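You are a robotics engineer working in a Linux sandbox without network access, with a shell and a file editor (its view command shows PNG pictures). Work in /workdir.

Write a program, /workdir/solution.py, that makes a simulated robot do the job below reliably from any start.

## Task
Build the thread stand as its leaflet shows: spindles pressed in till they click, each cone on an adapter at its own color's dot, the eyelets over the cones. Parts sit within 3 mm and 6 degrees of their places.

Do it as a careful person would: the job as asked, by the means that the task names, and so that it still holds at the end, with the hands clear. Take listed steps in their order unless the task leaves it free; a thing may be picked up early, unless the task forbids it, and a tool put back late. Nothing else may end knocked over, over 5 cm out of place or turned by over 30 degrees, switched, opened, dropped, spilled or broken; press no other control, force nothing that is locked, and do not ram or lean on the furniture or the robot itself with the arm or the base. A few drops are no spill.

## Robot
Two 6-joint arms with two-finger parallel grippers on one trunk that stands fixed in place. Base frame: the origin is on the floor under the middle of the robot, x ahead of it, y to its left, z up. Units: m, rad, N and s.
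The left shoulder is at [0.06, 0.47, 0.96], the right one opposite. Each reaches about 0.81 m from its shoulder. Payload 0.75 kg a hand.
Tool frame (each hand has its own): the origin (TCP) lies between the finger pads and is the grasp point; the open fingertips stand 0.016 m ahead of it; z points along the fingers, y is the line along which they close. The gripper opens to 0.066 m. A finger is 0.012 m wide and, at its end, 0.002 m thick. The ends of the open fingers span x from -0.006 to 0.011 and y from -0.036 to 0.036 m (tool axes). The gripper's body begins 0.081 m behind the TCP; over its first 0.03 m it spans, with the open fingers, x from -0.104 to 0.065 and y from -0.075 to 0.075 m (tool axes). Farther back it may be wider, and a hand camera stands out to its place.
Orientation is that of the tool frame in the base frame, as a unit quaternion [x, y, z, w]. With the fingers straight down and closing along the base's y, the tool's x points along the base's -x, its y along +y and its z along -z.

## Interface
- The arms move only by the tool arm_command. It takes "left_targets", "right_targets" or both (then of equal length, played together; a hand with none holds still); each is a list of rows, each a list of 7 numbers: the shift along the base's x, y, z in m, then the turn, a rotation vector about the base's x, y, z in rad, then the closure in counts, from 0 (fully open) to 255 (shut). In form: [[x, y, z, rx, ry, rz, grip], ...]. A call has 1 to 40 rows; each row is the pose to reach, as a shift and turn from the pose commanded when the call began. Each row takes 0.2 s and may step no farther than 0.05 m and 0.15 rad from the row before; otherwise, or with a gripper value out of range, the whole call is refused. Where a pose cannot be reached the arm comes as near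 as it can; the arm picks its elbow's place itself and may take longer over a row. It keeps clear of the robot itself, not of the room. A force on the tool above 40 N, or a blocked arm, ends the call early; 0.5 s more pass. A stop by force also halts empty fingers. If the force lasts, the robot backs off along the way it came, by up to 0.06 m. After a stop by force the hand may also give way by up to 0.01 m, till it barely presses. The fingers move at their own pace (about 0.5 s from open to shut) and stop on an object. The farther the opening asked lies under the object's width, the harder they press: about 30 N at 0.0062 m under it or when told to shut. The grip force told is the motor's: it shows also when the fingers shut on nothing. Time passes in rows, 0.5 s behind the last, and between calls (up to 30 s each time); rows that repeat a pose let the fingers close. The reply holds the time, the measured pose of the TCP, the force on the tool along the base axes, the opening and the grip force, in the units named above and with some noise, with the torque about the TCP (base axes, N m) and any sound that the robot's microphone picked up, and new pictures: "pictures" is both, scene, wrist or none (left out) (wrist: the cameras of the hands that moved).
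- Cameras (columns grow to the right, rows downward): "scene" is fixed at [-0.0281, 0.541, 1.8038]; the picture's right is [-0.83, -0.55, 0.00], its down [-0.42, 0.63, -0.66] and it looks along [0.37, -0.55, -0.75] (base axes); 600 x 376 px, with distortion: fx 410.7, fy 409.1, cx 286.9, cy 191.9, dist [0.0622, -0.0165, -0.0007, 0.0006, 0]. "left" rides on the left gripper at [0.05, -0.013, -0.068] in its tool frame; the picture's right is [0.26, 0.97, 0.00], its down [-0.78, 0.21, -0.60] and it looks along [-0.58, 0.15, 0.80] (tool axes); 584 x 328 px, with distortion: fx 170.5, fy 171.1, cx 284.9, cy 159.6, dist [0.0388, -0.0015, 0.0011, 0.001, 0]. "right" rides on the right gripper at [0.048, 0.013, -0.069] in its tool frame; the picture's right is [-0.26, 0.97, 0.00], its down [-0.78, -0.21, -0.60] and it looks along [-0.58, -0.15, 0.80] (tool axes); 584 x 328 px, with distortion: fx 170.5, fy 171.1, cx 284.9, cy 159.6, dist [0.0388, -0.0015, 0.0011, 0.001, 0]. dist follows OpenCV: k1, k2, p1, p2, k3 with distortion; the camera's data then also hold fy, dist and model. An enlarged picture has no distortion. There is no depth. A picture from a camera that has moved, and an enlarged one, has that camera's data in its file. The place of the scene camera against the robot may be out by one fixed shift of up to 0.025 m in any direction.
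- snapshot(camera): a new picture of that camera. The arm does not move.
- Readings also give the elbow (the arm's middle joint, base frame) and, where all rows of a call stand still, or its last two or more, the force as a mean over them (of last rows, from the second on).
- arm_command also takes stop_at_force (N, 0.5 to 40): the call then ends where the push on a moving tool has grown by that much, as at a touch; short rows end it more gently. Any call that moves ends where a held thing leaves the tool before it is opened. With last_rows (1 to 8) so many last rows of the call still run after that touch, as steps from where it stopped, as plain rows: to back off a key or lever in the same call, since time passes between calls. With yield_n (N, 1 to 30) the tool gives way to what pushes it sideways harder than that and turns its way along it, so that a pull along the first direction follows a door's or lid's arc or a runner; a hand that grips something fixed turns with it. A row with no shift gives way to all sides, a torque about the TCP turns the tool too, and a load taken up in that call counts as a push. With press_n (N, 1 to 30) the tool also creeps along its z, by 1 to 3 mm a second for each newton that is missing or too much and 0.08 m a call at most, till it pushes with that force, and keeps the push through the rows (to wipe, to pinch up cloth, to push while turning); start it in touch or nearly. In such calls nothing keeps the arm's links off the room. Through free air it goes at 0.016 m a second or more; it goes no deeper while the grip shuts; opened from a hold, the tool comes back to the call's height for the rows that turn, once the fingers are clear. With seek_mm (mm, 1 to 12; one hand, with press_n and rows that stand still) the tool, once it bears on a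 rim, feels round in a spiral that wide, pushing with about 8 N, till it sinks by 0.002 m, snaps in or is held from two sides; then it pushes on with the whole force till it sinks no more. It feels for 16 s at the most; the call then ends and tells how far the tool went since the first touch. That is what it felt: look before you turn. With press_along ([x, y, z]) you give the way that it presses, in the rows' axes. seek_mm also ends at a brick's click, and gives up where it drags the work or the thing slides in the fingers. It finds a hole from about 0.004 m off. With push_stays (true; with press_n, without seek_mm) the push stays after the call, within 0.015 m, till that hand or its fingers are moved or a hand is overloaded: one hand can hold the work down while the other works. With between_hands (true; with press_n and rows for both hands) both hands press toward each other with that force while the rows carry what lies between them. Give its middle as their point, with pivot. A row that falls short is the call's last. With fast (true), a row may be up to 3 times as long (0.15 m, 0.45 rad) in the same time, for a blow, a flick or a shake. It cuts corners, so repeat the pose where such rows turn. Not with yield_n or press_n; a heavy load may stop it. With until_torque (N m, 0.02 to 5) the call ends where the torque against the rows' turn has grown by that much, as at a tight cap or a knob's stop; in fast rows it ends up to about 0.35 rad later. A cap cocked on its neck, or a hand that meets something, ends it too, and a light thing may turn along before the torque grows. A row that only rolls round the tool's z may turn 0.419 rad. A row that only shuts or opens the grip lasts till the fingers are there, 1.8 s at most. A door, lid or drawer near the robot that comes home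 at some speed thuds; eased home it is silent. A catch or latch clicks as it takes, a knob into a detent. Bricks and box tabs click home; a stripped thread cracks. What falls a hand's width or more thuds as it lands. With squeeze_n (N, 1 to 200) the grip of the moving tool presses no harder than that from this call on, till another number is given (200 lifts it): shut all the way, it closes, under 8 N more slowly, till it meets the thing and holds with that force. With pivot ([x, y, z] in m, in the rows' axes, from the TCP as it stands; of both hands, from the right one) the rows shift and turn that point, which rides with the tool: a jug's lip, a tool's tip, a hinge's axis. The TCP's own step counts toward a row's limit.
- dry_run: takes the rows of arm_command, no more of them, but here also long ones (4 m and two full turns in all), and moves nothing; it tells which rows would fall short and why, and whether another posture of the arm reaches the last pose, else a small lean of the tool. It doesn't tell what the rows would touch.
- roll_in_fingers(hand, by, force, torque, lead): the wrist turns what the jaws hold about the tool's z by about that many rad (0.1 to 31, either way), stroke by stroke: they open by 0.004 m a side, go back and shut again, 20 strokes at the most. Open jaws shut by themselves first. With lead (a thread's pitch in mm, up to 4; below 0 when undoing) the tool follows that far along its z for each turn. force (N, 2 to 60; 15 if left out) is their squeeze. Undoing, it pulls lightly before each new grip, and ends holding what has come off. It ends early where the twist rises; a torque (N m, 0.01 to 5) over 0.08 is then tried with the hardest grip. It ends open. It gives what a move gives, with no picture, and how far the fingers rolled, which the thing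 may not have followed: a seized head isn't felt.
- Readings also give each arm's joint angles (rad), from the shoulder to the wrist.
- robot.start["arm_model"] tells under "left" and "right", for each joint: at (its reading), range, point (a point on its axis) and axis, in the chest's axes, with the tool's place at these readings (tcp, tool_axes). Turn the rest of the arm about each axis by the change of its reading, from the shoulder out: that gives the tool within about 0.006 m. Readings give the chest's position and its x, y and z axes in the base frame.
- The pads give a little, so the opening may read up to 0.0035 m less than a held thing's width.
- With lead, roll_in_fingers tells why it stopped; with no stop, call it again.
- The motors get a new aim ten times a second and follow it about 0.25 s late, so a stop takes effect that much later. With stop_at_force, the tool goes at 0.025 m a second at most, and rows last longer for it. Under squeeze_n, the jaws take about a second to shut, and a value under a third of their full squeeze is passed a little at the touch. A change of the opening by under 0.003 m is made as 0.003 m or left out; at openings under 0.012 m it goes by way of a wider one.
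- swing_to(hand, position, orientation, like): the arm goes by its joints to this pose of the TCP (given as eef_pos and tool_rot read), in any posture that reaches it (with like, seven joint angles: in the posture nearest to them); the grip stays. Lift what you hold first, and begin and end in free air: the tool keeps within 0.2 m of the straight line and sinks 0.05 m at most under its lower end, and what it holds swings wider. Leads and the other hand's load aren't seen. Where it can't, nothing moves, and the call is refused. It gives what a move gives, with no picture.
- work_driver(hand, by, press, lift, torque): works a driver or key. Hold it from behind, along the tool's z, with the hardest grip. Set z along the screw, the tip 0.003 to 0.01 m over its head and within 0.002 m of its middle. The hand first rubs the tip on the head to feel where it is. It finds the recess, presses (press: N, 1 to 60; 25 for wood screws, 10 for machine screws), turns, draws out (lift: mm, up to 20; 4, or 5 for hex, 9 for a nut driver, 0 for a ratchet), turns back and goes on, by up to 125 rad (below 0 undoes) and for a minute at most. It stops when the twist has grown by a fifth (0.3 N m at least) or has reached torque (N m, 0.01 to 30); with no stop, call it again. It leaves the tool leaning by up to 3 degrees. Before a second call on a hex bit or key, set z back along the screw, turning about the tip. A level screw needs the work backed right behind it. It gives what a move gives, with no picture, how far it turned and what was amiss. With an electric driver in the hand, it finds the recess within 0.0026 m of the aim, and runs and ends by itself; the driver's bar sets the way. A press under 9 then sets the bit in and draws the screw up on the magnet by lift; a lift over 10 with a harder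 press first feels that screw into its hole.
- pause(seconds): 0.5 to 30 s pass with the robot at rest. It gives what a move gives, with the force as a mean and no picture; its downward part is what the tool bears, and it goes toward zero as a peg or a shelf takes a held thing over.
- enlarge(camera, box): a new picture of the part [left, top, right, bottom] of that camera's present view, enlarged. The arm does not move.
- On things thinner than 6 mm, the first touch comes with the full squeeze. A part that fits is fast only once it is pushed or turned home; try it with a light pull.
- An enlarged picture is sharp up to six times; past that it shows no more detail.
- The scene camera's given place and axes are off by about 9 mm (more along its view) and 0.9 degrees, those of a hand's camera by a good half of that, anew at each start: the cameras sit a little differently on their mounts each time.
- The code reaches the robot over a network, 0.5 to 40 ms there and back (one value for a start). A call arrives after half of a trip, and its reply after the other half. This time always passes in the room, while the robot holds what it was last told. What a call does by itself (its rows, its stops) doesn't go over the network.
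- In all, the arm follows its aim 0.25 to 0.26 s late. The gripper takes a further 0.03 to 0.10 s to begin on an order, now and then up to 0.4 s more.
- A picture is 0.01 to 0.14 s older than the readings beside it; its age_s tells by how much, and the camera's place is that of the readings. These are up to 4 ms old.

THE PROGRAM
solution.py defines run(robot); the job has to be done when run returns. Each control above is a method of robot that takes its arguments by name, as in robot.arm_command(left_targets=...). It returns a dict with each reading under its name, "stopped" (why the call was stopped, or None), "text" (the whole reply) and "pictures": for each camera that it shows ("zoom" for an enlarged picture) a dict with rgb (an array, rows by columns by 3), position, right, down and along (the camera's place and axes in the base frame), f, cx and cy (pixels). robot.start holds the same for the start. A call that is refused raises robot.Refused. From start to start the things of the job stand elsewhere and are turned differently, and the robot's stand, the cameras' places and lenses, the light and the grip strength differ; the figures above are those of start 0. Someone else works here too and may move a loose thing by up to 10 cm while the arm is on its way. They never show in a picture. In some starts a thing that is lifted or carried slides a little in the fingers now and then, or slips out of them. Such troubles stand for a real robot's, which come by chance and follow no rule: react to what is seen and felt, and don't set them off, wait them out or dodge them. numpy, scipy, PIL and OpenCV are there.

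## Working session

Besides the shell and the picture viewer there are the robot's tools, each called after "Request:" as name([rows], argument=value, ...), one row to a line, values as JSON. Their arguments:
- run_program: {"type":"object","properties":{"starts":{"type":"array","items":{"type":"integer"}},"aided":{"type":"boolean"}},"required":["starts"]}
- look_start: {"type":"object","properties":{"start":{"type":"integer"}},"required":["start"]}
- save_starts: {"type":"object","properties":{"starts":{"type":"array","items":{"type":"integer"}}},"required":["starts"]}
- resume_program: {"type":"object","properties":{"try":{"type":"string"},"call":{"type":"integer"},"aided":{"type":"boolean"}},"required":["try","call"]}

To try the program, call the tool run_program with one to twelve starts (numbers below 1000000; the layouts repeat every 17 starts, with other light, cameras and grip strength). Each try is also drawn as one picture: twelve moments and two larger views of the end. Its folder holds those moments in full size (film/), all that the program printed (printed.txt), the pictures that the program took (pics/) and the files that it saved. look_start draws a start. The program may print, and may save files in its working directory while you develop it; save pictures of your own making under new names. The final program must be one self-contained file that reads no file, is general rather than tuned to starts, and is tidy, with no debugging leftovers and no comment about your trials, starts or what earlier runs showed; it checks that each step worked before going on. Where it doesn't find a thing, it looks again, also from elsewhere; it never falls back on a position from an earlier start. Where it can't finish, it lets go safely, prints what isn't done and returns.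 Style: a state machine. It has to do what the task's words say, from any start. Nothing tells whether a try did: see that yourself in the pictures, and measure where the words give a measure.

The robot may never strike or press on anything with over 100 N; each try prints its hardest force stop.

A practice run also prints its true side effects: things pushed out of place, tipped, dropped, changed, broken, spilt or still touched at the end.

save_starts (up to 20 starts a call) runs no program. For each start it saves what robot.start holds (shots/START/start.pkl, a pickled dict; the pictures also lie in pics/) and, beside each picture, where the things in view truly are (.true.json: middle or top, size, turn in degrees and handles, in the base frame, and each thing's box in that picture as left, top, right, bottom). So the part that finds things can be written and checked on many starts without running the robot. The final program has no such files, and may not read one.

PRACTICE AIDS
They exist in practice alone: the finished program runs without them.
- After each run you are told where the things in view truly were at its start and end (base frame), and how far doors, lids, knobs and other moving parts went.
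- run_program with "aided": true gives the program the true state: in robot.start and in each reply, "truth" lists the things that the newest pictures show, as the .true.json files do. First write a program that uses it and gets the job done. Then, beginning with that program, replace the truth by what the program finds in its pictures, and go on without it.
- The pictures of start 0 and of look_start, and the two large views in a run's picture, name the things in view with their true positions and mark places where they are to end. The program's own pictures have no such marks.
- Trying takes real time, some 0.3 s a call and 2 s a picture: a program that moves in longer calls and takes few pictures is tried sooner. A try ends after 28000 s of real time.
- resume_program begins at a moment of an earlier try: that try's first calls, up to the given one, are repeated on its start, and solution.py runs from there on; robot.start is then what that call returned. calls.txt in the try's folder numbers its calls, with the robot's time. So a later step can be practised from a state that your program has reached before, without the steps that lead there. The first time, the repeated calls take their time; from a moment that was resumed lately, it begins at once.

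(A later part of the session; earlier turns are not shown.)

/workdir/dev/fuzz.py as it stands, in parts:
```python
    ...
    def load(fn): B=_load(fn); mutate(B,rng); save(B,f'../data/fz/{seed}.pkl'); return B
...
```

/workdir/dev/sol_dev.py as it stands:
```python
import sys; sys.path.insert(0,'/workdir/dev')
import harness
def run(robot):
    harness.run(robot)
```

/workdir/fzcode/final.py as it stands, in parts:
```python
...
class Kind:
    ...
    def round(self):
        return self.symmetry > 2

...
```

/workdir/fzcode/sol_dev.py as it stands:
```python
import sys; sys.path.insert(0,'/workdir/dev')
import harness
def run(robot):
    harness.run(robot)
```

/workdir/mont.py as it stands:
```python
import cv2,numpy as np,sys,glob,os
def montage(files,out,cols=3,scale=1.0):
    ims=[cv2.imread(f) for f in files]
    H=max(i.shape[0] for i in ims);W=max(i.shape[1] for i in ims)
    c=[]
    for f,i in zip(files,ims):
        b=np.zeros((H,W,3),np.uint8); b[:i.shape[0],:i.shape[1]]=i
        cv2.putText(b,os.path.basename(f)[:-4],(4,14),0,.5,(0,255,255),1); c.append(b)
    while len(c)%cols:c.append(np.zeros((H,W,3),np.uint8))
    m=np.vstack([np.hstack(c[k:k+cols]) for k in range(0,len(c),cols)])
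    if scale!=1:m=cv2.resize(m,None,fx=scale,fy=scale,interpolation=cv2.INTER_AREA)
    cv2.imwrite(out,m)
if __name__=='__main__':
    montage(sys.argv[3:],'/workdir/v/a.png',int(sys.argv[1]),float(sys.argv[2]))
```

View /workdir/v/a.png

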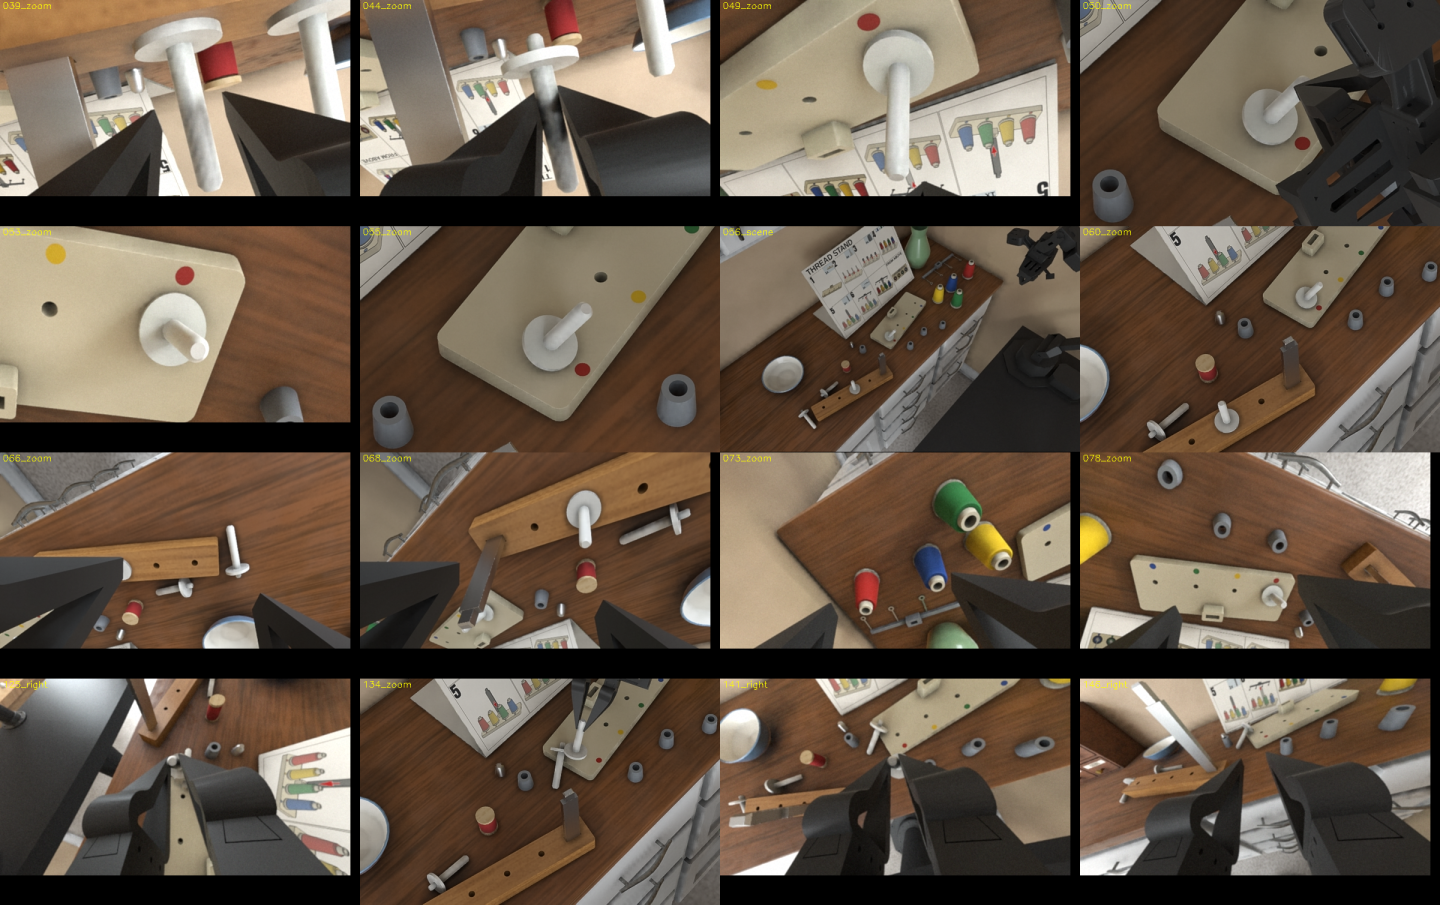

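```bash
cd /workdir; pkill -f fuzz.py; cp dev/sol_dev.py solution.py; cat dev/plan.py
```

```text
from bench import *

# ---------------------------------------------------------------- planning grips and ways

DOWN = np.diag([-1.0, 1.0, -1.0])
PAD_MIDDLE = 0.003
STAND_OFF = 0.055
HOVER = 0.015
LIFT = 0.04
PASS_COST, RELAY_COST = 3.0, 8.0
# The least room, and ample room, for the fingers, the rest of the hand, the forearm and a load.
AT_WORK = np.array([(1.2, 7), (5, 20), (10, 25), (1, 5)]) * MM
ON_THE_WAY = np.array([(2, 25), (4, 30), (8, 30), (2, 25)]) * MM

# Where each shape may be gripped: the point and the width (mm), the jaws' turn (degrees), and how bad a place it is.
HOLDS = {SPINDLE: [((0, 0, z), 11, 0 * EZ, cost) for z, cost in ((17, 0.2), (25, 0), (33, 0.15), (42, 0.5), (52, 0.9))]
         + [((-16, 0, 2), 4, 90 * EX, 1)],
         ADAPTER: [((0, 0, 16), 22.5, 0 * EZ, 0), ((0, 0, 7), 24, 0 * EZ, 1), ((0, 0, 21), 21.5, 0 * EZ, 0.6)],
         CONE: [((0, 0, 57), 34.5, 0 * EZ, 0), ((0, 0, 25), 40, 0 * EZ, 1)],
         MAST: [((0, 0, z), width, spin * EZ, cost) for width, spin in ((24, 0), (8, 90))
                for z, cost in ((50, 0.3), (80, 0), (100, 0), (122, 0.1))]
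         + [((x, 0, z), 24, 0 * EZ, cost) for x in (-4.5, 4.5) for z, cost in ((80, 2.5), (102, 2.8), (122, 3.2))],
         BAR: [(point, width, (spin + half) * EZ, cost) for half in (0, 180) for point, width, spin, cost in
               (((0, 0, 14), 32, 0, 0), ((0, 0, 10), 20, 90, 0.2), ((0, 66, 3), 10, 90, 4), ((0, -66, 3), 10, 90, 4))]}
Grip = namedtuple("Grip", "pose width opening cost")
Option = namedtuple("Option", "cost choice")
NO_OPTION = Option(np.inf, None)


def between(a, A, b, B, enough):
    """The room between two placed shapes, if it is less than enough."""
    T, room = inv(A) @ B, enough
    for shape, points in ((a, apply(T, b.cloud)), (b, apply(inv(T), a.vertices))):
        near = ((points > shape.bounds[0] - enough) & (points < shape.bounds[1] + enough)).all(1)
        if near.any():
            room = min(room, shape.distance(points[near]).min())
    return room


def hand(side, T, width):
    return [(fingers(round(width, 3)), T), (PALM[side], T)]


class Space:
    """The free room among some solids, over the table and short of the wall."""

    def __init__(self, solids, floor=-np.inf, wall=-np.inf):
        self.solids, self.floor, self.wall = solids, floor, wall
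        self.middles = np.array([apply(T, shape.ball[0]) for shape, T in solids])
        self.radii = np.array([shape.ball[1] for shape, _ in solids])

    def room(self, shape, T, enough):
        _, y, z = apply(T, shape.vertices).min(0)
        room = min(enough, z - self.floor, y - self.wall)
        apart = np.linalg.norm(self.middles - apply(T, shape.ball[0]), axis=1) - self.radii - shape.ball[1]
        for k in np.argsort(apart):
            if room > max(apart[k], 0):
                room = between(shape, T, *self.solids[k], room)
        return room

    def crowding(self, parts, margins=AT_WORK):
        """0 where all of an arm's parts have ample room, 1 or more where one has too little."""
        worst = 0.0
        for (shape, T), (least, ample) in zip(parts, margins):
            if worst < 1:
                worst = max(worst, (ample - self.room(shape, T, ample)) / (ample - least))
        return worst

    def cost(self, stages):
        """The cost of the most crowded of several stages of a move."""
        worst = 0.0
        for parts in stages:
            worst = max(worst, self.crowding(parts))
            if worst >= 1:
                return np.inf
        return 4 * worst ** 2


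def space_for(bench, arm, *but):
    return Space(bench.obstacles(arm.load, *but) + bench.other(arm).body(), TABLE, bench.wall)


def nearest_arm(bench, T):
    return min(bench.arms, key=lambda arm: np.linalg.norm(SHOULDER[arm.side] - T[:3, 3]))


def limb(side, q, width):
    """Fingers, hand and forearm at a posture."""
    points, _, tool = chain(side, q)
    return hand(side, tool, width) + [(LINK, along(points[3] - points[2], points[2]))]


def laden(arm, q):
    """Fingers, hand, forearm and load, if any, at a posture."""
    parts = limb(arm.side, q, arm.width)
    return parts + [(arm.load.kind.shape, parts[0][1] @ arm.load.local)] if arm.load else parts


def backing(side, T, width, distances=(0, 0.025, STAND_OFF)):
    """The stages of a hand that comes up to, or backs off from, the pose T."""
    return (limb(side, joints_for(side, T @ shift(z=-d)), width) for d in distances)


def ease(side, tools, lift=0.0):
    """The strain of working at these tool poses, backing off from them, and rising from them."""
    stages = [joints_for(side, T) for T in (tools, tools @ shift(z=-STAND_OFF), shift(z=lift) @ tools)]
    smooth = np.ptp(stages, axis=0).max(-1) < 1.2
    return np.where(smooth, np.mean([strain(q) for q in stages], axis=0), np.inf)


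def brink(bench, T):
    """How likely a part carried there is to go over the table's front edge if it drops: 0 to 1."""
    return np.clip(1 - (T[..., 0, 3] - bench.front) / (0.05 + 0.5 * np.abs(T[..., 2, 3] - TABLE)), 0, 1)


def from_above(tools):
    """Which tool poses suit work on the table: pointing down, the jaws about level, and no part too low."""
    clear = [(tools[..., 2, :3] @ shape.vertices.T).min(-1) + tools[..., 2, 3] > TABLE + least + 0.3 * MM
             for (shape, _), (least, _) in zip(hand("right", tools, 0.03), AT_WORK)]
    return (tools[..., 2, 2] < -0.55) & (np.abs(tools[..., 2, 1]) < 0.15) & clear[0] & clear[1]


def cheapest(estimates, settle, limit=300, best=NO_OPTION):
    """The best option that settle(*index) gives, trying the indices in the order of their low estimates."""
    for k in np.argsort(estimates, axis=None, kind="stable")[:limit]:
        if not estimates.flat[k] < best.cost - 0.15:
            break
        extra, choice = settle(*np.unravel_index(k, estimates.shape))
        if estimates.flat[k] + extra < best.cost:
            best = Option(estimates.flat[k] + extra, choice)
    return best


@lru_cache(maxsize=None)
def grips_on(shape, camera):
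    """The tool poses in a shape's frame, leaning either way, in which the open hand has room round it."""
    grips, itself = [], Space([(shape, np.eye(4))])
    for point, width, spin, cost in HOLDS[shape]:
        for lean in np.arange(-165, 180, 15) * DEG:
            R = rot(spin * DEG) @ rot(-EY * lean) @ DOWN
            for depth, play, extra in ((4, 7, 0), (9, 7, 0.4), (9, 4, 1.2), (12, 5, 2.0)):
                T = pose(R, np.array(point) * MM) @ shift(-PAD_MIDDLE, 0, -depth * MM)
                opening = (width + 2 * play) * MM
                crowding = itself.crowding(hand("right", T, opening), AT_WORK * (1, 0.55))
                if crowding < 1 and shape.distance((T @ camera.told_mount)[:3, 3]) > 0.025:
                    unseen = 2.5 * blur(camera, shape, T, width * MM) / MM
                    grips.append(Grip(T, width * MM, opening, cost + extra + 2 * crowding ** 2 + unseen))
    return grips


def blur(camera, shape, T, width):
    """How unsure the hand's camera leaves the sideways place of the foot of a shape that is gripped at T."""
    camera.view.pose = T @ camera.told_mount
    line = outline(camera.view, shape, np.eye(4), [(fingers(width), T)])
    J = leverage(camera.view, line, np.zeros(3))
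    doubt = np.linalg.inv(J.T @ (J * line.weights[:, None]) + np.linalg.inv(spread(2 * MM, 4 * DEG)))
    return np.sqrt(doubt[0, 0] + doubt[1, 1])


class Plan:
    """How one part gets to its seat: in the grip it is picked with, by way of the other hand, or of the table."""

    # What handing over from each grip costs beyond the best case; it is much the same for any seat.
    pass_costs = {}

    def __init__(self, bench, part, seat, lead):
        self.bench, self.part, self.lead, kind = bench, part, lead, part.kind
        self.fitter, self.space = nearest_arm(bench, seat), Space(bench.obstacles(part), TABLE, bench.wall)
        self.seats, self.grips = seat @ kind.twins, grips_on(kind.shape, self.fitter.camera)
        self.poses = kind.twins @ np.array([grip.pose for grip in self.grips])[:, None]
        self.costs = np.array([grip.cost for grip in self.grips])
        self.seat_estimates = self.seat_ease(seat @ self.poses).min(1)
        self.least = (self.seat_estimates + self.costs).min()
        self.seat_cost = lru_cache(None)(lambda k: self.seating(self.grips[k]).cost)
        self.rests = kind.rests
        relays = [np.where(from_above(rest @ self.poses).any(1), 2 * n, np.inf) for n, rest in enumerate(self.rests)]
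        self.relay_costs = self.least + RELAY_COST + np.min(relays, axis=0)

    def seat_ease(self, tools):
        """The strain of seating the part from these tool poses; they should point down and keep its foot in view."""
        eyes = tools @ self.fitter.camera.told_mount
        foot = np.einsum("...ji,...j->...i", eyes[..., :3, :3], self.seats[0, :3, 3] - EZ * 0.008 - eyes[..., :3, 3])
        unseen = (np.abs(np.arctan2(foot[..., 1], foot[..., 2])) / DEG - 36).clip(0, 8) / 2
        return ease(self.fitter.side, tools, self.lead + HOVER) + 1.5 * (1 + tools[..., 2, 2]) + unseen

    def seating(self, grip):
        """The best way round to seat the part in this grip: its pose on the seat."""
        side, tools = self.fitter.side, self.seats @ grip.pose

        def settle(k):
            lifted = [limb(side, joints_for(side, shift(z=z) @ tools[k]), grip.width)
                      for z in (self.lead / 2, self.lead + HOVER)]
            return self.space.cost([*backing(side, tools[k], grip.opening), *lifted]), self.seats[k]
        return cheapest(self.seat_ease(tools), settle)

    def pressing(self):
        """The best grip on the seated part for a hard push: so low that sliding fingertips soon meet its flange."""
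        side, tools = self.fitter.side, self.part.pose @ self.poses
        tips = self.poses[..., 2, :3] @ FINGERTIP + self.poses[..., 2, 3]
        estimates = ease(side, tools) + self.costs[:, None] + 300 * tips + 5 * (1 + tools[..., 2, 2])

        def settle(k, j):
            grip = self.grips[k]._replace(pose=self.poses[k, j])
            return self.space.cost(backing(side, tools[k, j], grip.opening)), grip
        return cheapest(np.where(tools[..., 2, 2] < -0.6, estimates, np.inf), settle)

    def picking(self, best, aside=False):
        """The part, an arm and a grip to pick it up with, for its seat or to be laid aside, if that beats the best."""
        tools, arms = self.part.pose @ self.poses, self.bench.arms
        onward = np.array([self.relay_costs if aside else self.onward_estimates(arm) for arm in arms])
        estimates = np.array([ease(arm.side, tools, LIFT) for arm in arms]) + (self.costs + onward)[..., None]

        def settle(a, k, j):
            arm, grip = arms[a], self.grips[k]._replace(pose=self.poses[k, j])
            lifted = limb(arm.side, joints_for(arm.side, shift(z=LIFT) @ tools[k, j]), grip.width)
            cost = self.space.cost([*backing(arm.side, tools[k, j], grip.opening), lifted])
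            if np.isfinite(cost) and not aside:
                cost += self.onward_cost(arm, k) - onward[a, k]
            return cost, (self.part, arm, grip)
        return cheapest(estimates, settle, 6000, best)

    def onward_estimates(self, arm):
        """Low estimates of what is still to do once the arm holds the part, for each grip."""
        return np.minimum(self.seat_estimates if arm is self.fitter else PASS_COST + self.least, self.relay_costs)

    def onward_cost(self, arm, k):
        if arm is self.fitter:
            return min(self.seat_cost(k), self.relay_costs[k])
        key = self.part.kind, k
        if key not in self.pass_costs:
            self.pass_costs[key] = max(self.taking(arm, self.grips[k], self.hands_cost).cost - self.least, 0)
        return min(PASS_COST + self.least + self.pass_costs[key], self.relay_costs[k])

    def hands_cost(self, giver, held, grip):
        """How much the two hands crowd each other while one comes up and the other leaves."""
        cost, pairs = 0.0, ((giver, held, self.bench.other(giver), grip), (self.bench.other(giver), grip, giver, held))
        for holder, hold, mover, move in pairs:
            if np.isfinite(cost):
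                space = Space(hand(holder.side, hold.pose, hold.width))
                cost += space.cost(hand(mover.side, move.pose @ shift(z=-d), move.opening) for d in (0, 0.03))
        return Option(cost, grip)

    def taking(self, giver, held, judge):
        """The best grip for the fitting hand to take the part over with, if that beats laying it down."""
        apart = np.linalg.norm(self.poses[..., :3, 3] - held.pose[:3, 3], axis=-1)
        facing = self.poses[..., :3, 2] @ held.pose[:3, 2]
        estimates = (self.costs + self.seat_estimates)[:, None] + np.maximum(facing + 0.3, 0)
        estimates = np.where((facing < 0.35) & (apart > 0.016), estimates, np.inf)

        def settle(k, j):
            cost, choice = judge(giver, held, self.grips[k]._replace(pose=self.poses[k, j]))
            return cost + (self.seat_cost(k) - self.seat_estimates[k] if np.isfinite(cost) else 0), choice
        return cheapest(estimates, settle, 300, Option(self.least + RELAY_COST - PASS_COST, None))

    def passing(self, giver, held):
        """The part's pose where the hands meet, and the other hand's grip."""
        rng, taker = np.random.default_rng(0), self.bench.other(giver)
        meetings = np.tile(np.eye(4), (16000, 1, 1))
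        meetings[:, :3, :3] = Rotation.random(len(meetings), rng).as_matrix()
        low = np.array([max(self.bench.front + 0.03, 0.38), -0.14, TABLE + 0.11])
        meetings[:, :3, 3] = low + rng.random((len(meetings), 3)) * (0.12, 0.28, 0.2)
        meetings = meetings @ inv(shift(*self.part.kind.shape.ball[0]))
        risks = 6 * (meetings[:, 2, 3] - low[2]) + 1.5 * brink(self.bench, meetings)
        giving = ease(giver.side, meetings @ held.pose) + risks
        best = np.argsort(giving)[:3000]
        meetings, giving = meetings[best], giving[best]

        def judge(giver, held, grip):
            cost = self.hands_cost(giver, held, grip).cost
            if not np.isfinite(cost):
                return NO_OPTION

            def settle(k):
                stages = [*backing(giver.side, meetings[k] @ held.pose, held.opening, (0, STAND_OFF)),
                          *backing(taker.side, meetings[k] @ grip.pose, grip.opening, (0, STAND_OFF))]
                worst = max(self.space.crowding(parts, ON_THE_WAY * 1.5) for parts in stages)
                return 4 * worst ** 2 if worst < 1 else np.inf, (meetings[k], grip)
            meeting = cheapest(giving + ease(taker.side, meetings @ grip.pose), settle, 40)
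            return Option(cost + meeting.cost - giving[0], meeting.choice)
        return self.taking(giver, held, judge)

    def laying(self, arm):
        """A pose in which the arm can lay the part on the table, clear of everything and easy to pick up again."""
        rng, bench, kind, best = np.random.default_rng(0), self.bench, self.part.kind, NO_OPTION
        low, high = (bench.front + 0.05, bench.wall + 0.12, 0, -np.pi), (bench.front + 0.3, 0.42, 0, np.pi)
        spots, beside = np.array([flat(*spot) for spot in rng.uniform(low, high, (5000, 4))]), Space(self.space.solids)

        def settle(k):
            room = beside.room(kind.shape, places[k], 0.05)
            if room < 0.015 or apply(places[k], kind.shape.vertices)[:, 0].min() < bench.front + 0.03:
                return NO_OPTION
            picker, grip, _ = regrips[later[:, k].argmin()]
            stages = [*backing(arm.side, tools[k], arm.grip.opening),
                      *backing(picker.side, spots[k] @ grip.pose, grip.opening)]
            return 60 * (0.05 - room) + self.space.cost(stages), places[k]
        for poses, rest, cost in self.releases(arm):
            regrips = self.regrips(rest) if len(poses) and cost < best.cost else []
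            if regrips:
                places = spots @ rng.choice(poses, len(spots))
                tools = places @ arm.grip.pose
                later = np.array([ease(picker.side, spots @ grip.pose, LIFT) + cost for picker, grip, cost in regrips])
                best = cheapest(cost + ease(arm.side, tools, LIFT) + later.min(0), settle, 2000, best)
        return best

    def releases(self, arm):
        """The part's poses over the room's origin in which the arm can let it go, the rest it comes to, and a cost."""
        kind, grip = self.part.kind, arm.grip
        for rest in self.rests:
            poses = rest @ kind.twins
            yield poses[from_above(poses @ grip.pose)], rest, 0
        # Failing those, it is let go aslant with its lowest point on the table, and settles by itself.
        for lean in range(-30, 50, 15):
            tool = pose(rot(-EY * lean * DEG) @ DOWN)
            T = tool @ inv(grip.pose)
            parts = zip([*hand(arm.side, tool, grip.opening), (kind.shape, T)], (4 * MM, 9 * MM, MM))
            lowest = min(apply(S, shape.vertices)[:, 2].min() - margin for (shape, S), margin in parts)
            x, y, z = apply(T, kind.shape.ball[0])
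            yield np.array([shift(-x, -y, TABLE - lowest) @ T]), self.rests[0], 30 + 300 * (z - lowest)

    def regrips(self, rest):
        """For either arm, the few best grips on the part as it rests so: the arm, the grip and the cost to come."""
        tools, regrips = rest @ self.poses, []
        handy = from_above(tools)
        for arm in self.bench.arms:
            estimates = np.where(handy.any(1), self.costs + self.onward_estimates(arm), np.inf)
            for k in np.argsort(estimates)[:min(16, np.isfinite(estimates).sum())]:
                cost = self.costs[k] + self.onward_cost(arm, k) if arm is self.fitter else estimates[k] + 2
                regrips.append((arm, self.grips[k]._replace(pose=tools[k, handy[k].argmax()]), cost))
        return regrips


def tucked(waist):
    return np.array([waist, -0.62, 1.75, 0.0, 1.85, 0.0])


def lookout(space, arm, point):
    """An easy posture from which the hand's camera looks down on a point, past the open fingers."""
    facing = np.arctan2(*(point - SHOULDER[arm.side])[1::-1])
    eye, gaze = arm.camera.local[:3, 3], unit((-0.3, 0, 1))
    views = [(pose(rot(EZ * facing * share) @ rot(-EY * lean * DEG) @ DOWN, point) @ shift(*-(eye + gaze * distance)),
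              (lean / 40) ** 2 + 8 * abs(distance - 0.33))
             for share in (0.3, 0.65, 1) for lean in range(-30, 50, 10) for distance in (0.27, 0.33, 0.39)]
    postures = joints_for(arm.side, np.array([T for T, _ in views]))

    def settle(k):
        crowding = space.crowding(limb(arm.side, postures[k], arm.width), ON_THE_WAY * 2)
        return 4 * crowding ** 2 if crowding < 1 else np.inf, postures[k]
    return cheapest(strain(postures) + [cost for _, cost in views], settle).choice


def route(bench, arm, goal):
    """The postures to pass through on the best way to the goal, or None where every way is blocked."""
    def exits(q):
        T = tool_at(arm.side, q)
        near = [joints_for(arm.side, shift(z=up) @ T @ shift(z=-back))
                for back, up in ((0, 0.05), (0.05, 0), (0, 0.11), (0.05, 0.09))]
        near = [[q]] + [[q, p] for p in near if np.isfinite(strain(p)) and np.abs(p - q).max() < 1]
        return near + [way + [way[-1] + share * (tucked(q[0]) - way[-1])] for way in near for share in (0.4, 1)]

    @lru_cache(maxsize=None)
    def leg_cost(a, b):
        count, total = int(sweep(a, b) / 0.02) + 1, 0.0
        for q in np.linspace(a, b, count + 1)[1:]:
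            parts = laden(arm, q)
            crowding = space.crowding(parts, ON_THE_WAY)
            if crowding > tightest:
                return np.inf
            total += (crowding ** 2 + (0.2 * brink(bench, parts[-1][1]) if arm.load else 0)) * sweep(a, b) / count
        return total

    def settle(k):
        cost = 0.0
        for a, b in zip(ways[k], ways[k][1:]):
            cost += 60 * leg_cost(tuple(a), tuple(b)) if np.isfinite(cost) else 0
        return cost, ways[k]

    space = space_for(bench, arm)
    tightest = max(1.0, *(space.crowding(laden(arm, q), ON_THE_WAY) + 0.02 for q in (arm.posture, goal)))
    ways = [out + back[::-1] for out in exits(arm.posture) for back in exits(goal)]
    lengths = np.array([sum(sweep(a, b) + 0.03 for a, b in zip(way, way[1:])) for way in ways])
    return cheapest(lengths, settle).choice


def sweep(a, b):
    """Roughly how far the hand travels between two postures."""
    return np.linalg.norm(np.subtract(a, b) * (0.5, 0.5, 0.4, 0.22, 0.22, 0.12))
```

Request:
run_program(starts=[306,309], aided=true)

```text
start 306: the program ran to its end; ended at 794 s after 536 calls; force stops 0; side effects: none; picture: runs/037_start306/film.png
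truly, at the start (base frame, m): thread stand base middle [0.54, -0.229, 0.928], turned -80.0 degrees; cone adapter middle [0.544, -0.033, 0.922], turned -39.0 degrees; red thread cone middle [0.484, -0.613, 0.95], turned 161.0 degrees; cone adapter middle [0.424, -0.166, 0.922], turned 99.0 degrees; yellow thread cone middle [0.495, -0.42, 0.95], turned -93.0 degrees; cone adapter middle [0.429, -0.25, 0.922], turned 44.0 degrees; green thread cone middle [0.424, -0.451, 0.95], turned 1.0 degrees; cone adapter middle [0.395, -0.323, 0.922], turned -99.0 degrees; blue thread cone middle [0.491, -0.503, 0.95], turned -83.0 degrees; flat mast middle [0.414, -0.01, 0.994], turned -104.0 degrees; thread guide bar middle [0.594, -0.57, 0.917], turned -92.0 degrees; cone spindle middle [0.481, 0.269, 0.922], turned 104.0 degrees; cone spindle middle [0.511, 0.154, 0.922], turned -130.0 degrees; cone spindle middle [0.441, 0.099, 0.963], turned -104.0 degrees; cone spindle middle [0.427, 0.042, 0.963], turned -104.0 degrees; spindle rack middle [0.442, 0.104, 0.923], turned -104.0 degrees
truly, at the end (base frame, m): thread stand base middle [0.54, -0.229, 0.928], turned -80.0 degrees; cone adapter middle [0.543, -0.329, 0.944], turned -43.0 degrees; red thread cone middle [0.51, -0.134, 0.972], turned -144.0 degrees; yellow thread cone middle [0.521, -0.198, 0.972], turned -68.0 degrees; green thread cone middle [0.532, -0.263, 0.972], turned 29.0 degrees; blue thread cone middle [0.544, -0.33, 0.972], turned -73.0 degrees; flat mast middle [0.573, -0.224, 0.994], turned -80.0 degrees; thread guide bar middle [0.551, -0.228, 1.063], turned -80.0 degrees; cone spindle middle [0.532, -0.264, 0.954], turned 42.0 degrees; cone spindle middle [0.543, -0.329, 0.954], turned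 94.0 degrees; cone spindle middle [0.52, -0.199, 0.954], turned -140.0 degrees; cone spindle middle [0.509, -0.134, 0.954], turned -109.0 degrees
truly, parts that move: glue drawer slides from 0 (shut) to 320 (open) mm: 0 at the start, 0 to 0 on the way, 0 at the end; spares drawer slides from 0 (shut) to 320 (open) mm: 0 at the start, 0 to 0 on the way, 0 at the end
done 14 calls 536 wall 1141 cpu 146 rss 253

start 309: the program ran to its end; ended at 920 s after 585 calls; force stops 0; side effects: none; picture: runs/037_start309/film.png
truly, at the start (base frame, m): thread stand base middle [0.477, -0.184, 0.928], turned -91.0 degrees; cone adapter middle [0.34, -0.17, 0.922], turned 45.0 degrees; red thread cone middle [0.383, -0.574, 0.95], turned 101.0 degrees; cone adapter middle [0.353, -0.032, 0.922], turned -10.0 degrees; yellow thread cone middle [0.436, -0.39, 0.95], turned -93.0 degrees; cone adapter middle [0.377, -0.327, 0.922], turned -7.0 degrees; green thread cone middle [0.333, -0.468, 0.95], turned -147.0 degrees; cone adapter middle [0.328, -0.337, 0.922], turned -67.0 degrees; blue thread cone middle [0.455, -0.5, 0.95], turned -174.0 degrees; flat mast middle [0.387, 0.03, 0.994], turned -91.0 degrees; thread guide bar middle [0.536, -0.445, 0.917], turned -90.0 degrees; cone spindle middle [0.428, 0.29, 0.922], turned 37.0 degrees; cone spindle middle [0.39, 0.199, 0.963], turned -91.0 degrees; cone spindle middle [0.435, 0.154, 0.935], turned 4.0 degrees; cone spindle middle [0.43, 0.013, 0.922], turned 71.0 degrees; red thread drawer middle [0.717, 0.593, 1.086], slid to 0.0 (shut 0.0, open 0.135)
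truly, at the end (base frame, m): thread stand base middle [0.477, -0.184, 0.928], turned -91.0 degrees; red thread cone middle [0.466, -0.085, 0.972], turned -145.0 degrees; cone adapter middle [0.461, -0.283, 0.944], turned 19.0 degrees; yellow thread cone middle [0.464, -0.151, 0.972], turned 58.0 degrees; green thread cone middle [0.462, -0.218, 0.972], turned -117.0 degrees; blue thread cone middle [0.462, -0.282, 0.972], turned -141.0 degrees; flat mast middle [0.511, -0.185, 0.994], turned -91.0 degrees; thread guide bar middle [0.49, -0.185, 1.063], turned -91.0 degrees; cone spindle middle [0.465, -0.085, 0.954], turned -120.0 degrees; cone spindle middle [0.464, -0.151, 0.954], turned 28.0 degrees; cone spindle middle [0.461, -0.283, 0.954], turned -79.0 degrees
truly, parts that move: red thread drawer slides from 0 (shut) to 135 (open) mm: 0 at the start, 0 to 0 on the way, 0 at the end; glue drawer slides from 0 (shut) to 320 (open) mm: 0 at the start, 0 to 0 on the way, 0 at the end; spares drawer slides from 0 (shut) to 320 (open) mm: 0 at the start, 0 to 0 on the way, 0 at the end
#398 pick: the right hand was stopped
done 14 calls 585 wall 1277 cpu 183 rss 297
```

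```bash
cd /workdir/dev; python lg.py 037_start309 370 440; echo; grep -n "== call 3[89]" ../runs/037_start309/log.txt; awk '/== call 39[0-9] PICK|== call 38[0-9] PICK/{p=1} p{print; n++} n>45{exit}' ../runs/037_start309/log.txt | cut -c1-220; cat ov.py
```

```text
/workdir/runs/037_start309  | 380 PRESS P4:-0.0 -0.4/1.8 | 388 CHECK 0.2/0.7
389 PICK yellow cone R:h55 w34/48 l15 c0.5 t0 <398 stopped in row 7 (right hand): the held thing left the tool; the comma> !! pick: the right hand was stopped
398 RECOV
399 SURVE xsthim xsyell
421 PICK yellow cone R:h26 w40/54 l-60 c1.9 t97 xryell | 430 LINE_ xryell xryell xryell s77.1/1.2 77.5/0.9 27.8/0.1 22.9/0.7 16.3/0.3

1042:== call 380 PRESS_HOME red cone done 8 wall 875 cpu 146
1059:== call 388 CHECK_SEAT red cone done 8 wall 896 cpu 146
1063:== call 389 NEXT_STEP red cone done 9 wall 897 cpu 147
1064:== call 389 PICK yellow cone done 9 wall 897 cpu 147
1086:== call 398 RECOVER yellow cone done 9 wall 911 cpu 147
1089:== call 399 SURVEY yellow cone done 9 wall 912 cpu 147
== call 389 PICK yellow cone done 9 wall 897 cpu 147
      GRIP right h55 w34/48 l15 c0.5 at [ 0.44 -0.38  0.95] tilt 0
#390 r 17 rows g67  F[2.1 1.2 1.3] w49.0  
      travel 2 legs miss [ 2.1  1.1 -0.3  0.   0.1  0.1] q[ 0.21 -0.1   1.83 -0.02  1.17 -0.12] off[ 0.54 -0.16  0.32  1.67 -1.43  4.26] st[0.71 1.07 0.97 0.4  0.64 0.75]
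#391 r 2 rows g67  F[2.9 1.8 1.3] w49.0  
   #392 right bar sh0.70 cov0.92 sup126 d[ 0.4  0.3  0.4 -0.1  0.1  0. ]
   #392 right blue cone sh0.84 cov0.83 sup117 d[-0.3  0.1 -0.3  0.1  0.1 -0. ]
   #392 right adapter sh0.80 cov0.96 sup53 d[-0.1 -0.6 -0.3 -0.3  0.3  0.2]
   #392 right adapter sh0.85 cov0.92 sup36 d[-0.   0.2  0.2  0.3  0.1  0.1]
   #392 right yellow cone sh0.84 cov0.74 sup112 d[ 0.2 -0.   0.  -0.  -0.1 -0. ]
#393 r 6 rows g67  F[-1.6  0.2 -1.2] w49.0  
      glide miss [-3.  -2.  -1.2 -0.1  0.2 -0.2]
   #394 right yellow cone sh0.64 cov0.77 sup94 d[-0.1 -0.   0.2 -0.  -0.  -0. ]
   #394 right yellow cone sh0.64 cov0.77 sup94 d[-0.1  0.   0.2 -0.1 -0.  -0.1]
#395 r 8 rows g67  F[0.8 0.3 0.1] w49.0  
      glide miss [ 0.3 -1.5 -1.5 -0.1  0.1 -0.2]
#396 r 4 rows g67  F[-2.4 -0.7 -0.5] w49.0  
      glide miss [ 0.5 -1.4  0.8 -0.1 -0.3 -0.1]
#397 r 2 rows g255  F[ 0.2 -0.1  0.2] w34.5  
#398 r 7 rows g255  F[ 1.1 -0.3 -2.5] w0.0 stopped in row 7 (right hand): the held thing left the tool; the commanded pose is now the measured one 
      glide miss [-0.3 -0.1 -1.2  0.1 -0.1 -0. ]
!! pick: the right hand was stopped
== call 398 RECOVER yellow cone done 9 wall 911 cpu 147
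#399 r 6 rows g255  F[0.  1.5 0.2] w0.0  
      glide miss [-1.1  0.7 -1.6 -0.   0.2  0.2]
== call 399 SURVEY yellow cone done 9 wall 912 cpu 147
#400 r 12 rows g255  F[ 0.5 -0.5 -0.6] w0.0  
      travel 1 legs miss [-0.2  1.2 -2.2 -0.1  0.3 -0.1] q[ 0.   -0.62  1.75 -0.03  1.87 -0.07] off[ 0.52 -0.1   0.21  1.7  -1.28  4.43] st[0.79 1.01 1.04 0.4  0.85 0.69]
   #407 scene leaflet sh0.95 cov0.95 sup169 d[ 5.7  7.5 -7.1 -0.  -0.2 -0.2]
   #407 scene base sh0.78 cov0.98 sup197 d[ 0.   0.1 -0.1 -0.  -0.  -0. ]
   #407 scene rack sh0.74 cov0.94 sup136 d[ 0.1  0.1  0.1  0.  -0.  -0. ]
   #407 scene bar sh0.69 cov0.89 sup173 d[-0.  0.  0.  0.  0.  0.]
   #407 scene dish sh0.60 cov0.95 sup44 d[ 0.2  0.1 -0.  -0.   0.  -0. ]
   #407 scene vase sh0.54 cov0.96 sup77 d[ 0.2 -0.5  0.5 -0.   0.  -0. ]
   #407 scene mast sh0.58 cov0.76 sup114 d[ 0. -0.  0.  0. -0. -0.]
   #407 scene blue cone sh0.73 cov0.85 sup76 d[ 0. -0. -0.  0.  0. -0.]
   #407 scene green cone sh0.80 cov0.84 sup88 d[-0.  0.  0. -0. -0.  0.]
   #407 scene spindle sh0.81 cov0.93 sup60 d[-0. -0.  0. -0.  0.  0.]
   #407 scene spindle sh0.84 cov0.92 sup58 d[ 0. -0.  0.  0. -0.  0.]
   #407 scene spindle sh0.80 cov0.93 sup58 d[ 0. -0.  0. -0. -0.  0.]
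   #407 scene red cone sh0.74 cov0.81 sup93 d[-0.3 -0.1  0.1 -0.2  0.2 -0.2]
   #407 scene spool sh0.64 cov0.91 sup49 d[-0.1  0.  -0.   0.  -0.   0. ]
   #407 scene adapter sh0.54 cov0.78 sup26 d[-0.1  0.   0.   0.  -0.   0. ]
   #407 scene adapter sh0.61 cov0.83 sup30 d[ 0.1 -0.  -0.  -0.1 -0.   0. ]
   #407 scene adapter sh0.65 cov0.82 sup34 d[-0.   0.  -0.  -0.1  0.1 -0.1]
   #407 scene thimble FAILED
"""ov.py RUN COLS SCALE n n n... (or a-b) -> v/a.png"""
import sys,glob,cv2
from dbg import sheet
run=sorted(glob.glob(f'/workdir/runs/{sys.argv[1]}*'))[0]; fs=[]
for a in sys.argv[4:]:
    lo,hi=(a.split('-')*2)[:2]
    fs+=[f for f in sorted(glob.glob(run+'/ov/*.jpg')) if int(lo)<=int(f.split('/')[-1][:-4])<=int(hi)]
ims=[cv2.imread(f) for f in fs]; ims=[cv2.resize(i,None,fx=600/i.shape[1],fy=600/i.shape[1],interpolation=cv2.INTER_AREA) if i.shape[1]>600 and len(ims)>2 else i for i in ims]
sheet(ims,int(sys.argv[2]),scale=float(sys.argv[3]))
```

```bash
cd /workdir/dev; cat kinds.py belief.py
```

```text
from belief import *
from dataclasses import dataclass

# ---------------------------------------------------------------- the things on the table


def upright(T):
    return T[2, 2] > np.cos(5 * DEG)


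@dataclass(frozen=True, eq=False)
class Kind:
    """A sort of thing, with the tilts (degrees) at which it rests, the usual first, or leans on something."""
    name: str
    shape: Shape
    paint: str
    count: int = 1
    tilts: tuple = (0,)
    leanings: tuple = ()
    symmetry: int = 24
    least_share: float = 0.45
    least_cover: float = 0.45
    most_spill: float = 0.25
    most_yaw: float = np.pi
    roughness: float = 0.15 * MM

    @property
    def round(self):
        return self.symmetry > 2

    @property
    def sheen(self):
        """What it may look like in deep shade, or where it mirrors its neighbours."""
        return "pale" if self.paint in ("white", "grey", "steel", "beige") else self.paint

    @property
    def twins(self):
        """The turns that leave it as it is."""
        return np.array([flat(0, 0, 0, 2 * np.pi * k / self.symmetry) for k in range(self.symmetry)])

    @property
    def model_doubt(self):
        return spread(self.roughness, 9 * self.roughness)

    def matches(self, found):
        return found.share > self.least_share and found.cover > self.least_cover and found.support > 8

    def tracks(self, found):
        """Where a thing is expected just there, a good outline will do without its colour."""
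        coloured = found.share > self.least_share and found.share ** 2 * found.cover > 0.08
        return (coloured or found.share > 0.6) and found.support > 8

    def resting(self, tilt):
        """Its pose on the table at the room's origin, tilted about its y, or about its x where the tilt is negative."""
        R = rot((EY if tilt > 0 else EX) * tilt * DEG)
        lowest = (self.shape.vertices @ R[2]).min() if tilt else 0.0
        return pose(R, (0, 0, TABLE - lowest))

    @property
    def rests(self):
        return [self.resting(tilt) for tilt in self.tilts]

    def settled(self, T, level):
        """The pose nearest to T in which it rests on that level."""
        if upright(T):
            return flat(T[0, 3], T[1, 3], level, yaw_of(T))
        return shift(z=level - apply(T, self.shape.vertices)[:, 2].min()) @ T

    def doubt(self, T, sideways):
        """Covariance of its pose where it has been sighted, resting on whatever it rests on."""
        if upright(T):
            return spread((sideways, sideways, 0.3 * MM), (0.1 * DEG, 0.1 * DEG, 0 if self.round else 4 * DEG))
        corners = self.shape.vertices @ T[:3, :3].T
        across = unit(np.cross(EZ, T[:3, 2]) + 1e-9 * EY)
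        return spread((sideways, sideways, 1.2 * MM), (0, 5 * DEG, 5 * DEG),
                      np.c_[np.cross(across, EZ), across, EZ], corners[corners[:, 2].argmin()])


class Thing(Frame):
    def __init__(self, belief, kind, T, cov, parent=None):
        super().__init__(belief, T, cov, parent)
        self.kind, self.quality, self.misses = kind, 0.0, 0

    @property
    def present(self):
        """Whether it, and whatever it sits on, was there at the last look."""
        return not self.misses and (not isinstance(self.parent, Thing) or self.parent.present)

    @property
    def solid(self):
        return self.kind.shape, self.pose

    @property
    def middle(self):
        return apply(self.pose, self.kind.shape.ball[0])

    @property
    def corners(self):
        return apply(self.pose, self.kind.shape.vertices)


COLOURS = ("red", "yellow", "green", "blue")
KINDS = {kind.name: kind for kind in (
    Kind("base", BASE, "beige", symmetry=1, most_spill=0.35),
    Kind("rack", RACK, "wood", symmetry=2, least_share=0.3),
    Kind("leaflet", LEAFLET, "white", symmetry=1, least_share=0.3, most_spill=1, most_yaw=0.5, roughness=4 * MM),
    Kind("vase", VASE, "mint", least_share=0.3, roughness=4 * MM),
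    Kind("dish", DISH, "white", least_share=0.35, roughness=2 * MM),
    *(Kind(colour + " cone", CONE, colour, tilts=(0, 96), least_share=0.4) for colour in COLOURS),
    Kind("spool", SPOOL, "red tan", roughness=MM),
    Kind("bar", BAR, "grey", tilts=(0, 164), symmetry=1, least_share=0.4),
    Kind("mast", MAST, "steel", tilts=(-90, 90), symmetry=2, least_share=0.43),
    Kind("spindle", SPINDLE, "white", 4, (102,), (70, 37, 55, 86, 116)),
    Kind("adapter", ADAPTER, "grey", 4, (0, 95, 180)),
    Kind("thimble", THIMBLE, "steel", least_share=0.3, least_cover=0.35, roughness=MM))}
from vis import *
from kin import *

# ---------------------------------------------------------------- what is where, and how surely


class Belief:
    """One Kalman filter over the arms' joint offsets, the cameras' mounts and the poses of all things."""

    def __init__(self):
        self.frames, self.cov = [], np.zeros((0, 0))

    def add(self, frame):
        self.frames.append(frame)
        self.cov = np.pad(self.cov, (0, 6))
        return slice(len(self.cov) - 6, len(self.cov))

    def saved(self):
        return self.cov.copy(), [dict(vars(frame)) for frame in self.frames]

    def restore(self, saved):
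        self.cov = saved[0].copy()
        for frame, state in zip(self.frames, saved[1]):
            vars(frame).update(state)

    def relation(self, thing, viewer):
        """How a thing's pose against the viewer depends on the error terms, and its covariance."""
        point = thing.pose[:3, 3]
        H = thing.slope(point) - viewer.slope(point)
        return H, H @ self.cov @ H.T

    def learn(self, H, info, pull, noise):
        """Take in a measurement of H @ errors plus noise, given as its information matrix and vector."""
        gain = self.cov @ H.T @ np.linalg.inv(np.eye(6) + info @ (H @ self.cov @ H.T + noise))
        step = gain @ pull
        self.cov = self.cov - gain @ info @ H @ self.cov
        self.cov = (self.cov + self.cov.T) / 2
        for frame in self.frames:
            frame.nudge(step[frame.index])


class Frame:
    """A pose that is estimated, in the room or riding on a parent frame."""

    def __init__(self, belief, T, cov, parent=None):
        self.belief, self.index = belief, belief.add(self)
        self.put(T, cov, parent)

    def put(self, T, cov, parent=None):
        """Forget what was known; T and cov are in the parent's axes."""
        self.local, self.parent = T, parent
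        self.belief.cov[self.index] = 0
        self.belief.cov[:, self.index] = 0
        self.loosen(cov)

    def loosen(self, cov):
        self.belief.cov[self.index, self.index] += cov

    def nudge(self, d):
        self.local = moved(self.local, d)

    @property
    def pose(self):
        return self.parent.pose @ self.local if self.parent else self.local

    def slope(self, point):
        """The shift and turn at a point riding on this frame, for each error term."""
        J = self.parent.slope(point) if self.parent else np.zeros((6, len(self.belief.cov)))
        axes = self.parent.pose[:3, :3] if self.parent else np.eye(3)
        J[:, self.index] = leverage_at(point - self.pose[:3, 3], axes)
        return J


class Camera(Frame):
    """A camera whose true mount is learnt from what it sees."""

    def __init__(self, belief, robot, name, arm=None):
        self.robot, self.name, self.arm, self.casts = robot, name, arm, []
        self.view = Picture(robot.start["pictures"][name])
        if arm:
            self.told_mount = inv(arm.reading) @ self.view.pose
            super().__init__(belief, self.told_mount, spread(5 * MM, 0.6 * DEG), arm)
        else:
            super().__init__(belief, self.view.pose, spread(14 * MM, 0.8 * DEG))

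    def pixels(self, points):
        self.view.pose = self.pose
        return self.view.project(points)

    def level_doubt(self, point):
        """Covariance of the table's height and slant at a point, as this camera sees it."""
        J = self.slope(point) * np.c_[[0, 0, 1, 1, 1, 0]]
        return J @ self.belief.cov @ J.T

    def shoot(self, points=None):
        """The data of a new picture: the whole view, or enlarged to what it takes to show the points."""
        size = np.array([self.view.width, self.view.height])
        part = 1.0
        if points is not None:
            pixels = self.pixels(points).clip(0, size)
            part = max((np.ptp(pixels, axis=0) / size).max() * 1.05, 1 / 6)
        if part > 0.8:
            return self.robot.snapshot(camera=self.name)["pictures"][self.name]
        corner = ((pixels.min(0) + pixels.max(0) - part * size) / 2).clip(0, size * (1 - part))
        box = [int(v) for v in np.r_[corner, corner + part * size]]
        return self.robot.enlarge(camera=self.name, box=box)["pictures"]["zoom"]

    def develop(self, data):
        """The picture, with the camera's estimated pose and its colour cast."""
        picture = Picture(data)
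        if self.arm:
            self.arm.creep_to(picture.pose @ inv(self.told_mount))
        picture.pose = self.pose
        table = picture.table_tone()
        if table is not None:
            self.casts.append(table)
        if self.casts:
            picture.cast[:2] = np.median(self.casts, axis=0)[:2]
        picture.cast[2] = picture.cast[2] if table is None else table[2]
        return picture

    def take(self, points=None):
        return self.develop(self.shoot(points))

    def measure(self, picture, thing, blockers, seen=None):
        """Fit the thing to a picture just taken and, if it is really there, learn from that."""
        picture.pose, T, kind = self.pose, thing.pose, thing.kind
        H, doubt = self.belief.relation(thing, self)
        doubt = 1.5 * doubt + kind.model_doubt
        found = (fit(picture, kind.shape, kind.sheen, T, doubt, blockers) if seen is None
                 else refine(picture, kind.shape, kind.paint, seen, T, doubt, blockers))
        step = gap(found.pose, T)
        pull = np.linalg.solve(doubt, step)
        if not kind.tracks(found) or step @ pull > 25:
            return None
        self.belief.learn(H, found.info, pull + found.info @ step, kind.model_doubt)
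        picture.pose = self.pose
        return found
```

```bash
cd /workdir; P=runs/036_start306; python mont.py 2 1.0 $P/pics/140_zoom.png $P/pics/141_right.png $P/pics/146_right.png $P/film/05_259s.png; python - <<'E'
import json
for n in ('125_right','126_right','141_right','146_right'):
    d=json.load(open(f'/workdir/runs/036_start306/pics/{n}.json')); print(n,{k:(v if not isinstance(v,list) else [round(x,3) for x in v]) for k,v in d.items() if k in('position','along')})
E
sed -n 1,80p dev/shapes.py | grep -n "=" | head -5; grep -n "^[A-Z_, ]* = " dev/shapes.py | cut -c1-170
```

```text
125_right {'position': [0.518, -0.159, 1.108], 'along': [-0.154, 0.335, -0.929]}
126_right {'position': [0.518, -0.159, 1.108], 'along': [-0.154, 0.334, -0.93]}
141_right {'position': [0.403, -0.125, 1.116], 'along': [0.141, 0.083, -0.987]}
146_right {'position': [0.262, -0.115, 1.049], 'along': [0.674, 0.044, -0.737]}
11:    def __init__(self, step=1.5, grain=5.0):
12:        self.step, self.grain = step, grain
13:        self.solids, self.corners, self.walls, self.painted = [], [], [], slice(None)
14:        self.points, self.tangents, self.weights = np.zeros((0, 3)), np.zeros((0, 3)), np.zeros(0)
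17:        corners = np.asarray(corners, float) * MM
140:TABLE = 0.909
141:PLATE_TOP = 0.018
142:HOLES = [np.array([-0.0139, y, PLATE_TOP]) for y in (0.099, 0.033, -0.033, -0.099)]
143:DOTS = [np.array([-0.0427, hole[1], 0.0185]) for hole in HOLES]
144:SOCKET_FLOOR, SOCKET_DEPTH = np.array([0.0342, 0.0, 0.006]), 0.032
145:RACK_TOP = 0.028
146:RACK_HOLES = [np.array([0.0, y, RACK_TOP]) for y in (0.111, 0.053, -0.005, -0.063)]
147:RACK_SLOT = np.array([0.0, -0.118, 0.006])
148:PEG, FLANGE, SPINDLE_TOP = 0.011, 0.004, 0.064
149:ADAPTER_TOP = 0.026
150:MAST_SHOULDER, MAST_TOP = 0.140, 0.158
151:FINGERTIP = np.array([0.0035, 0.0, 0.016])
152:OPEN = 0.066
251:BASE, RACK, SPINDLE, ADAPTER = base_shape(), rack_shape(), spindle_shape(), adapter_shape()
252:CONE, MAST, BAR = cone_shape(), mast_shape(), bar_shape()
253:LEAFLET, VASE = leaflet_shape(), turned_shape(5.0, (36, 0), (55, 65), (47, 110), (25, 155), (35, 201))
254:DISH, SPOOL = turned_shape(5.0, (32, 0), (58, 18), (70, 42)), turned_shape(2.0, (14, 0), (14, 42))
255:THIMBLE = turned_shape(1.5, (10, 0), (8, 18), (5, 22))
256:LINK = Shape(grain=15.0).frustum(45, -40, 45, 320)
257:PALM = {side: palm_shape(side) for side in ("left", "right")}
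```

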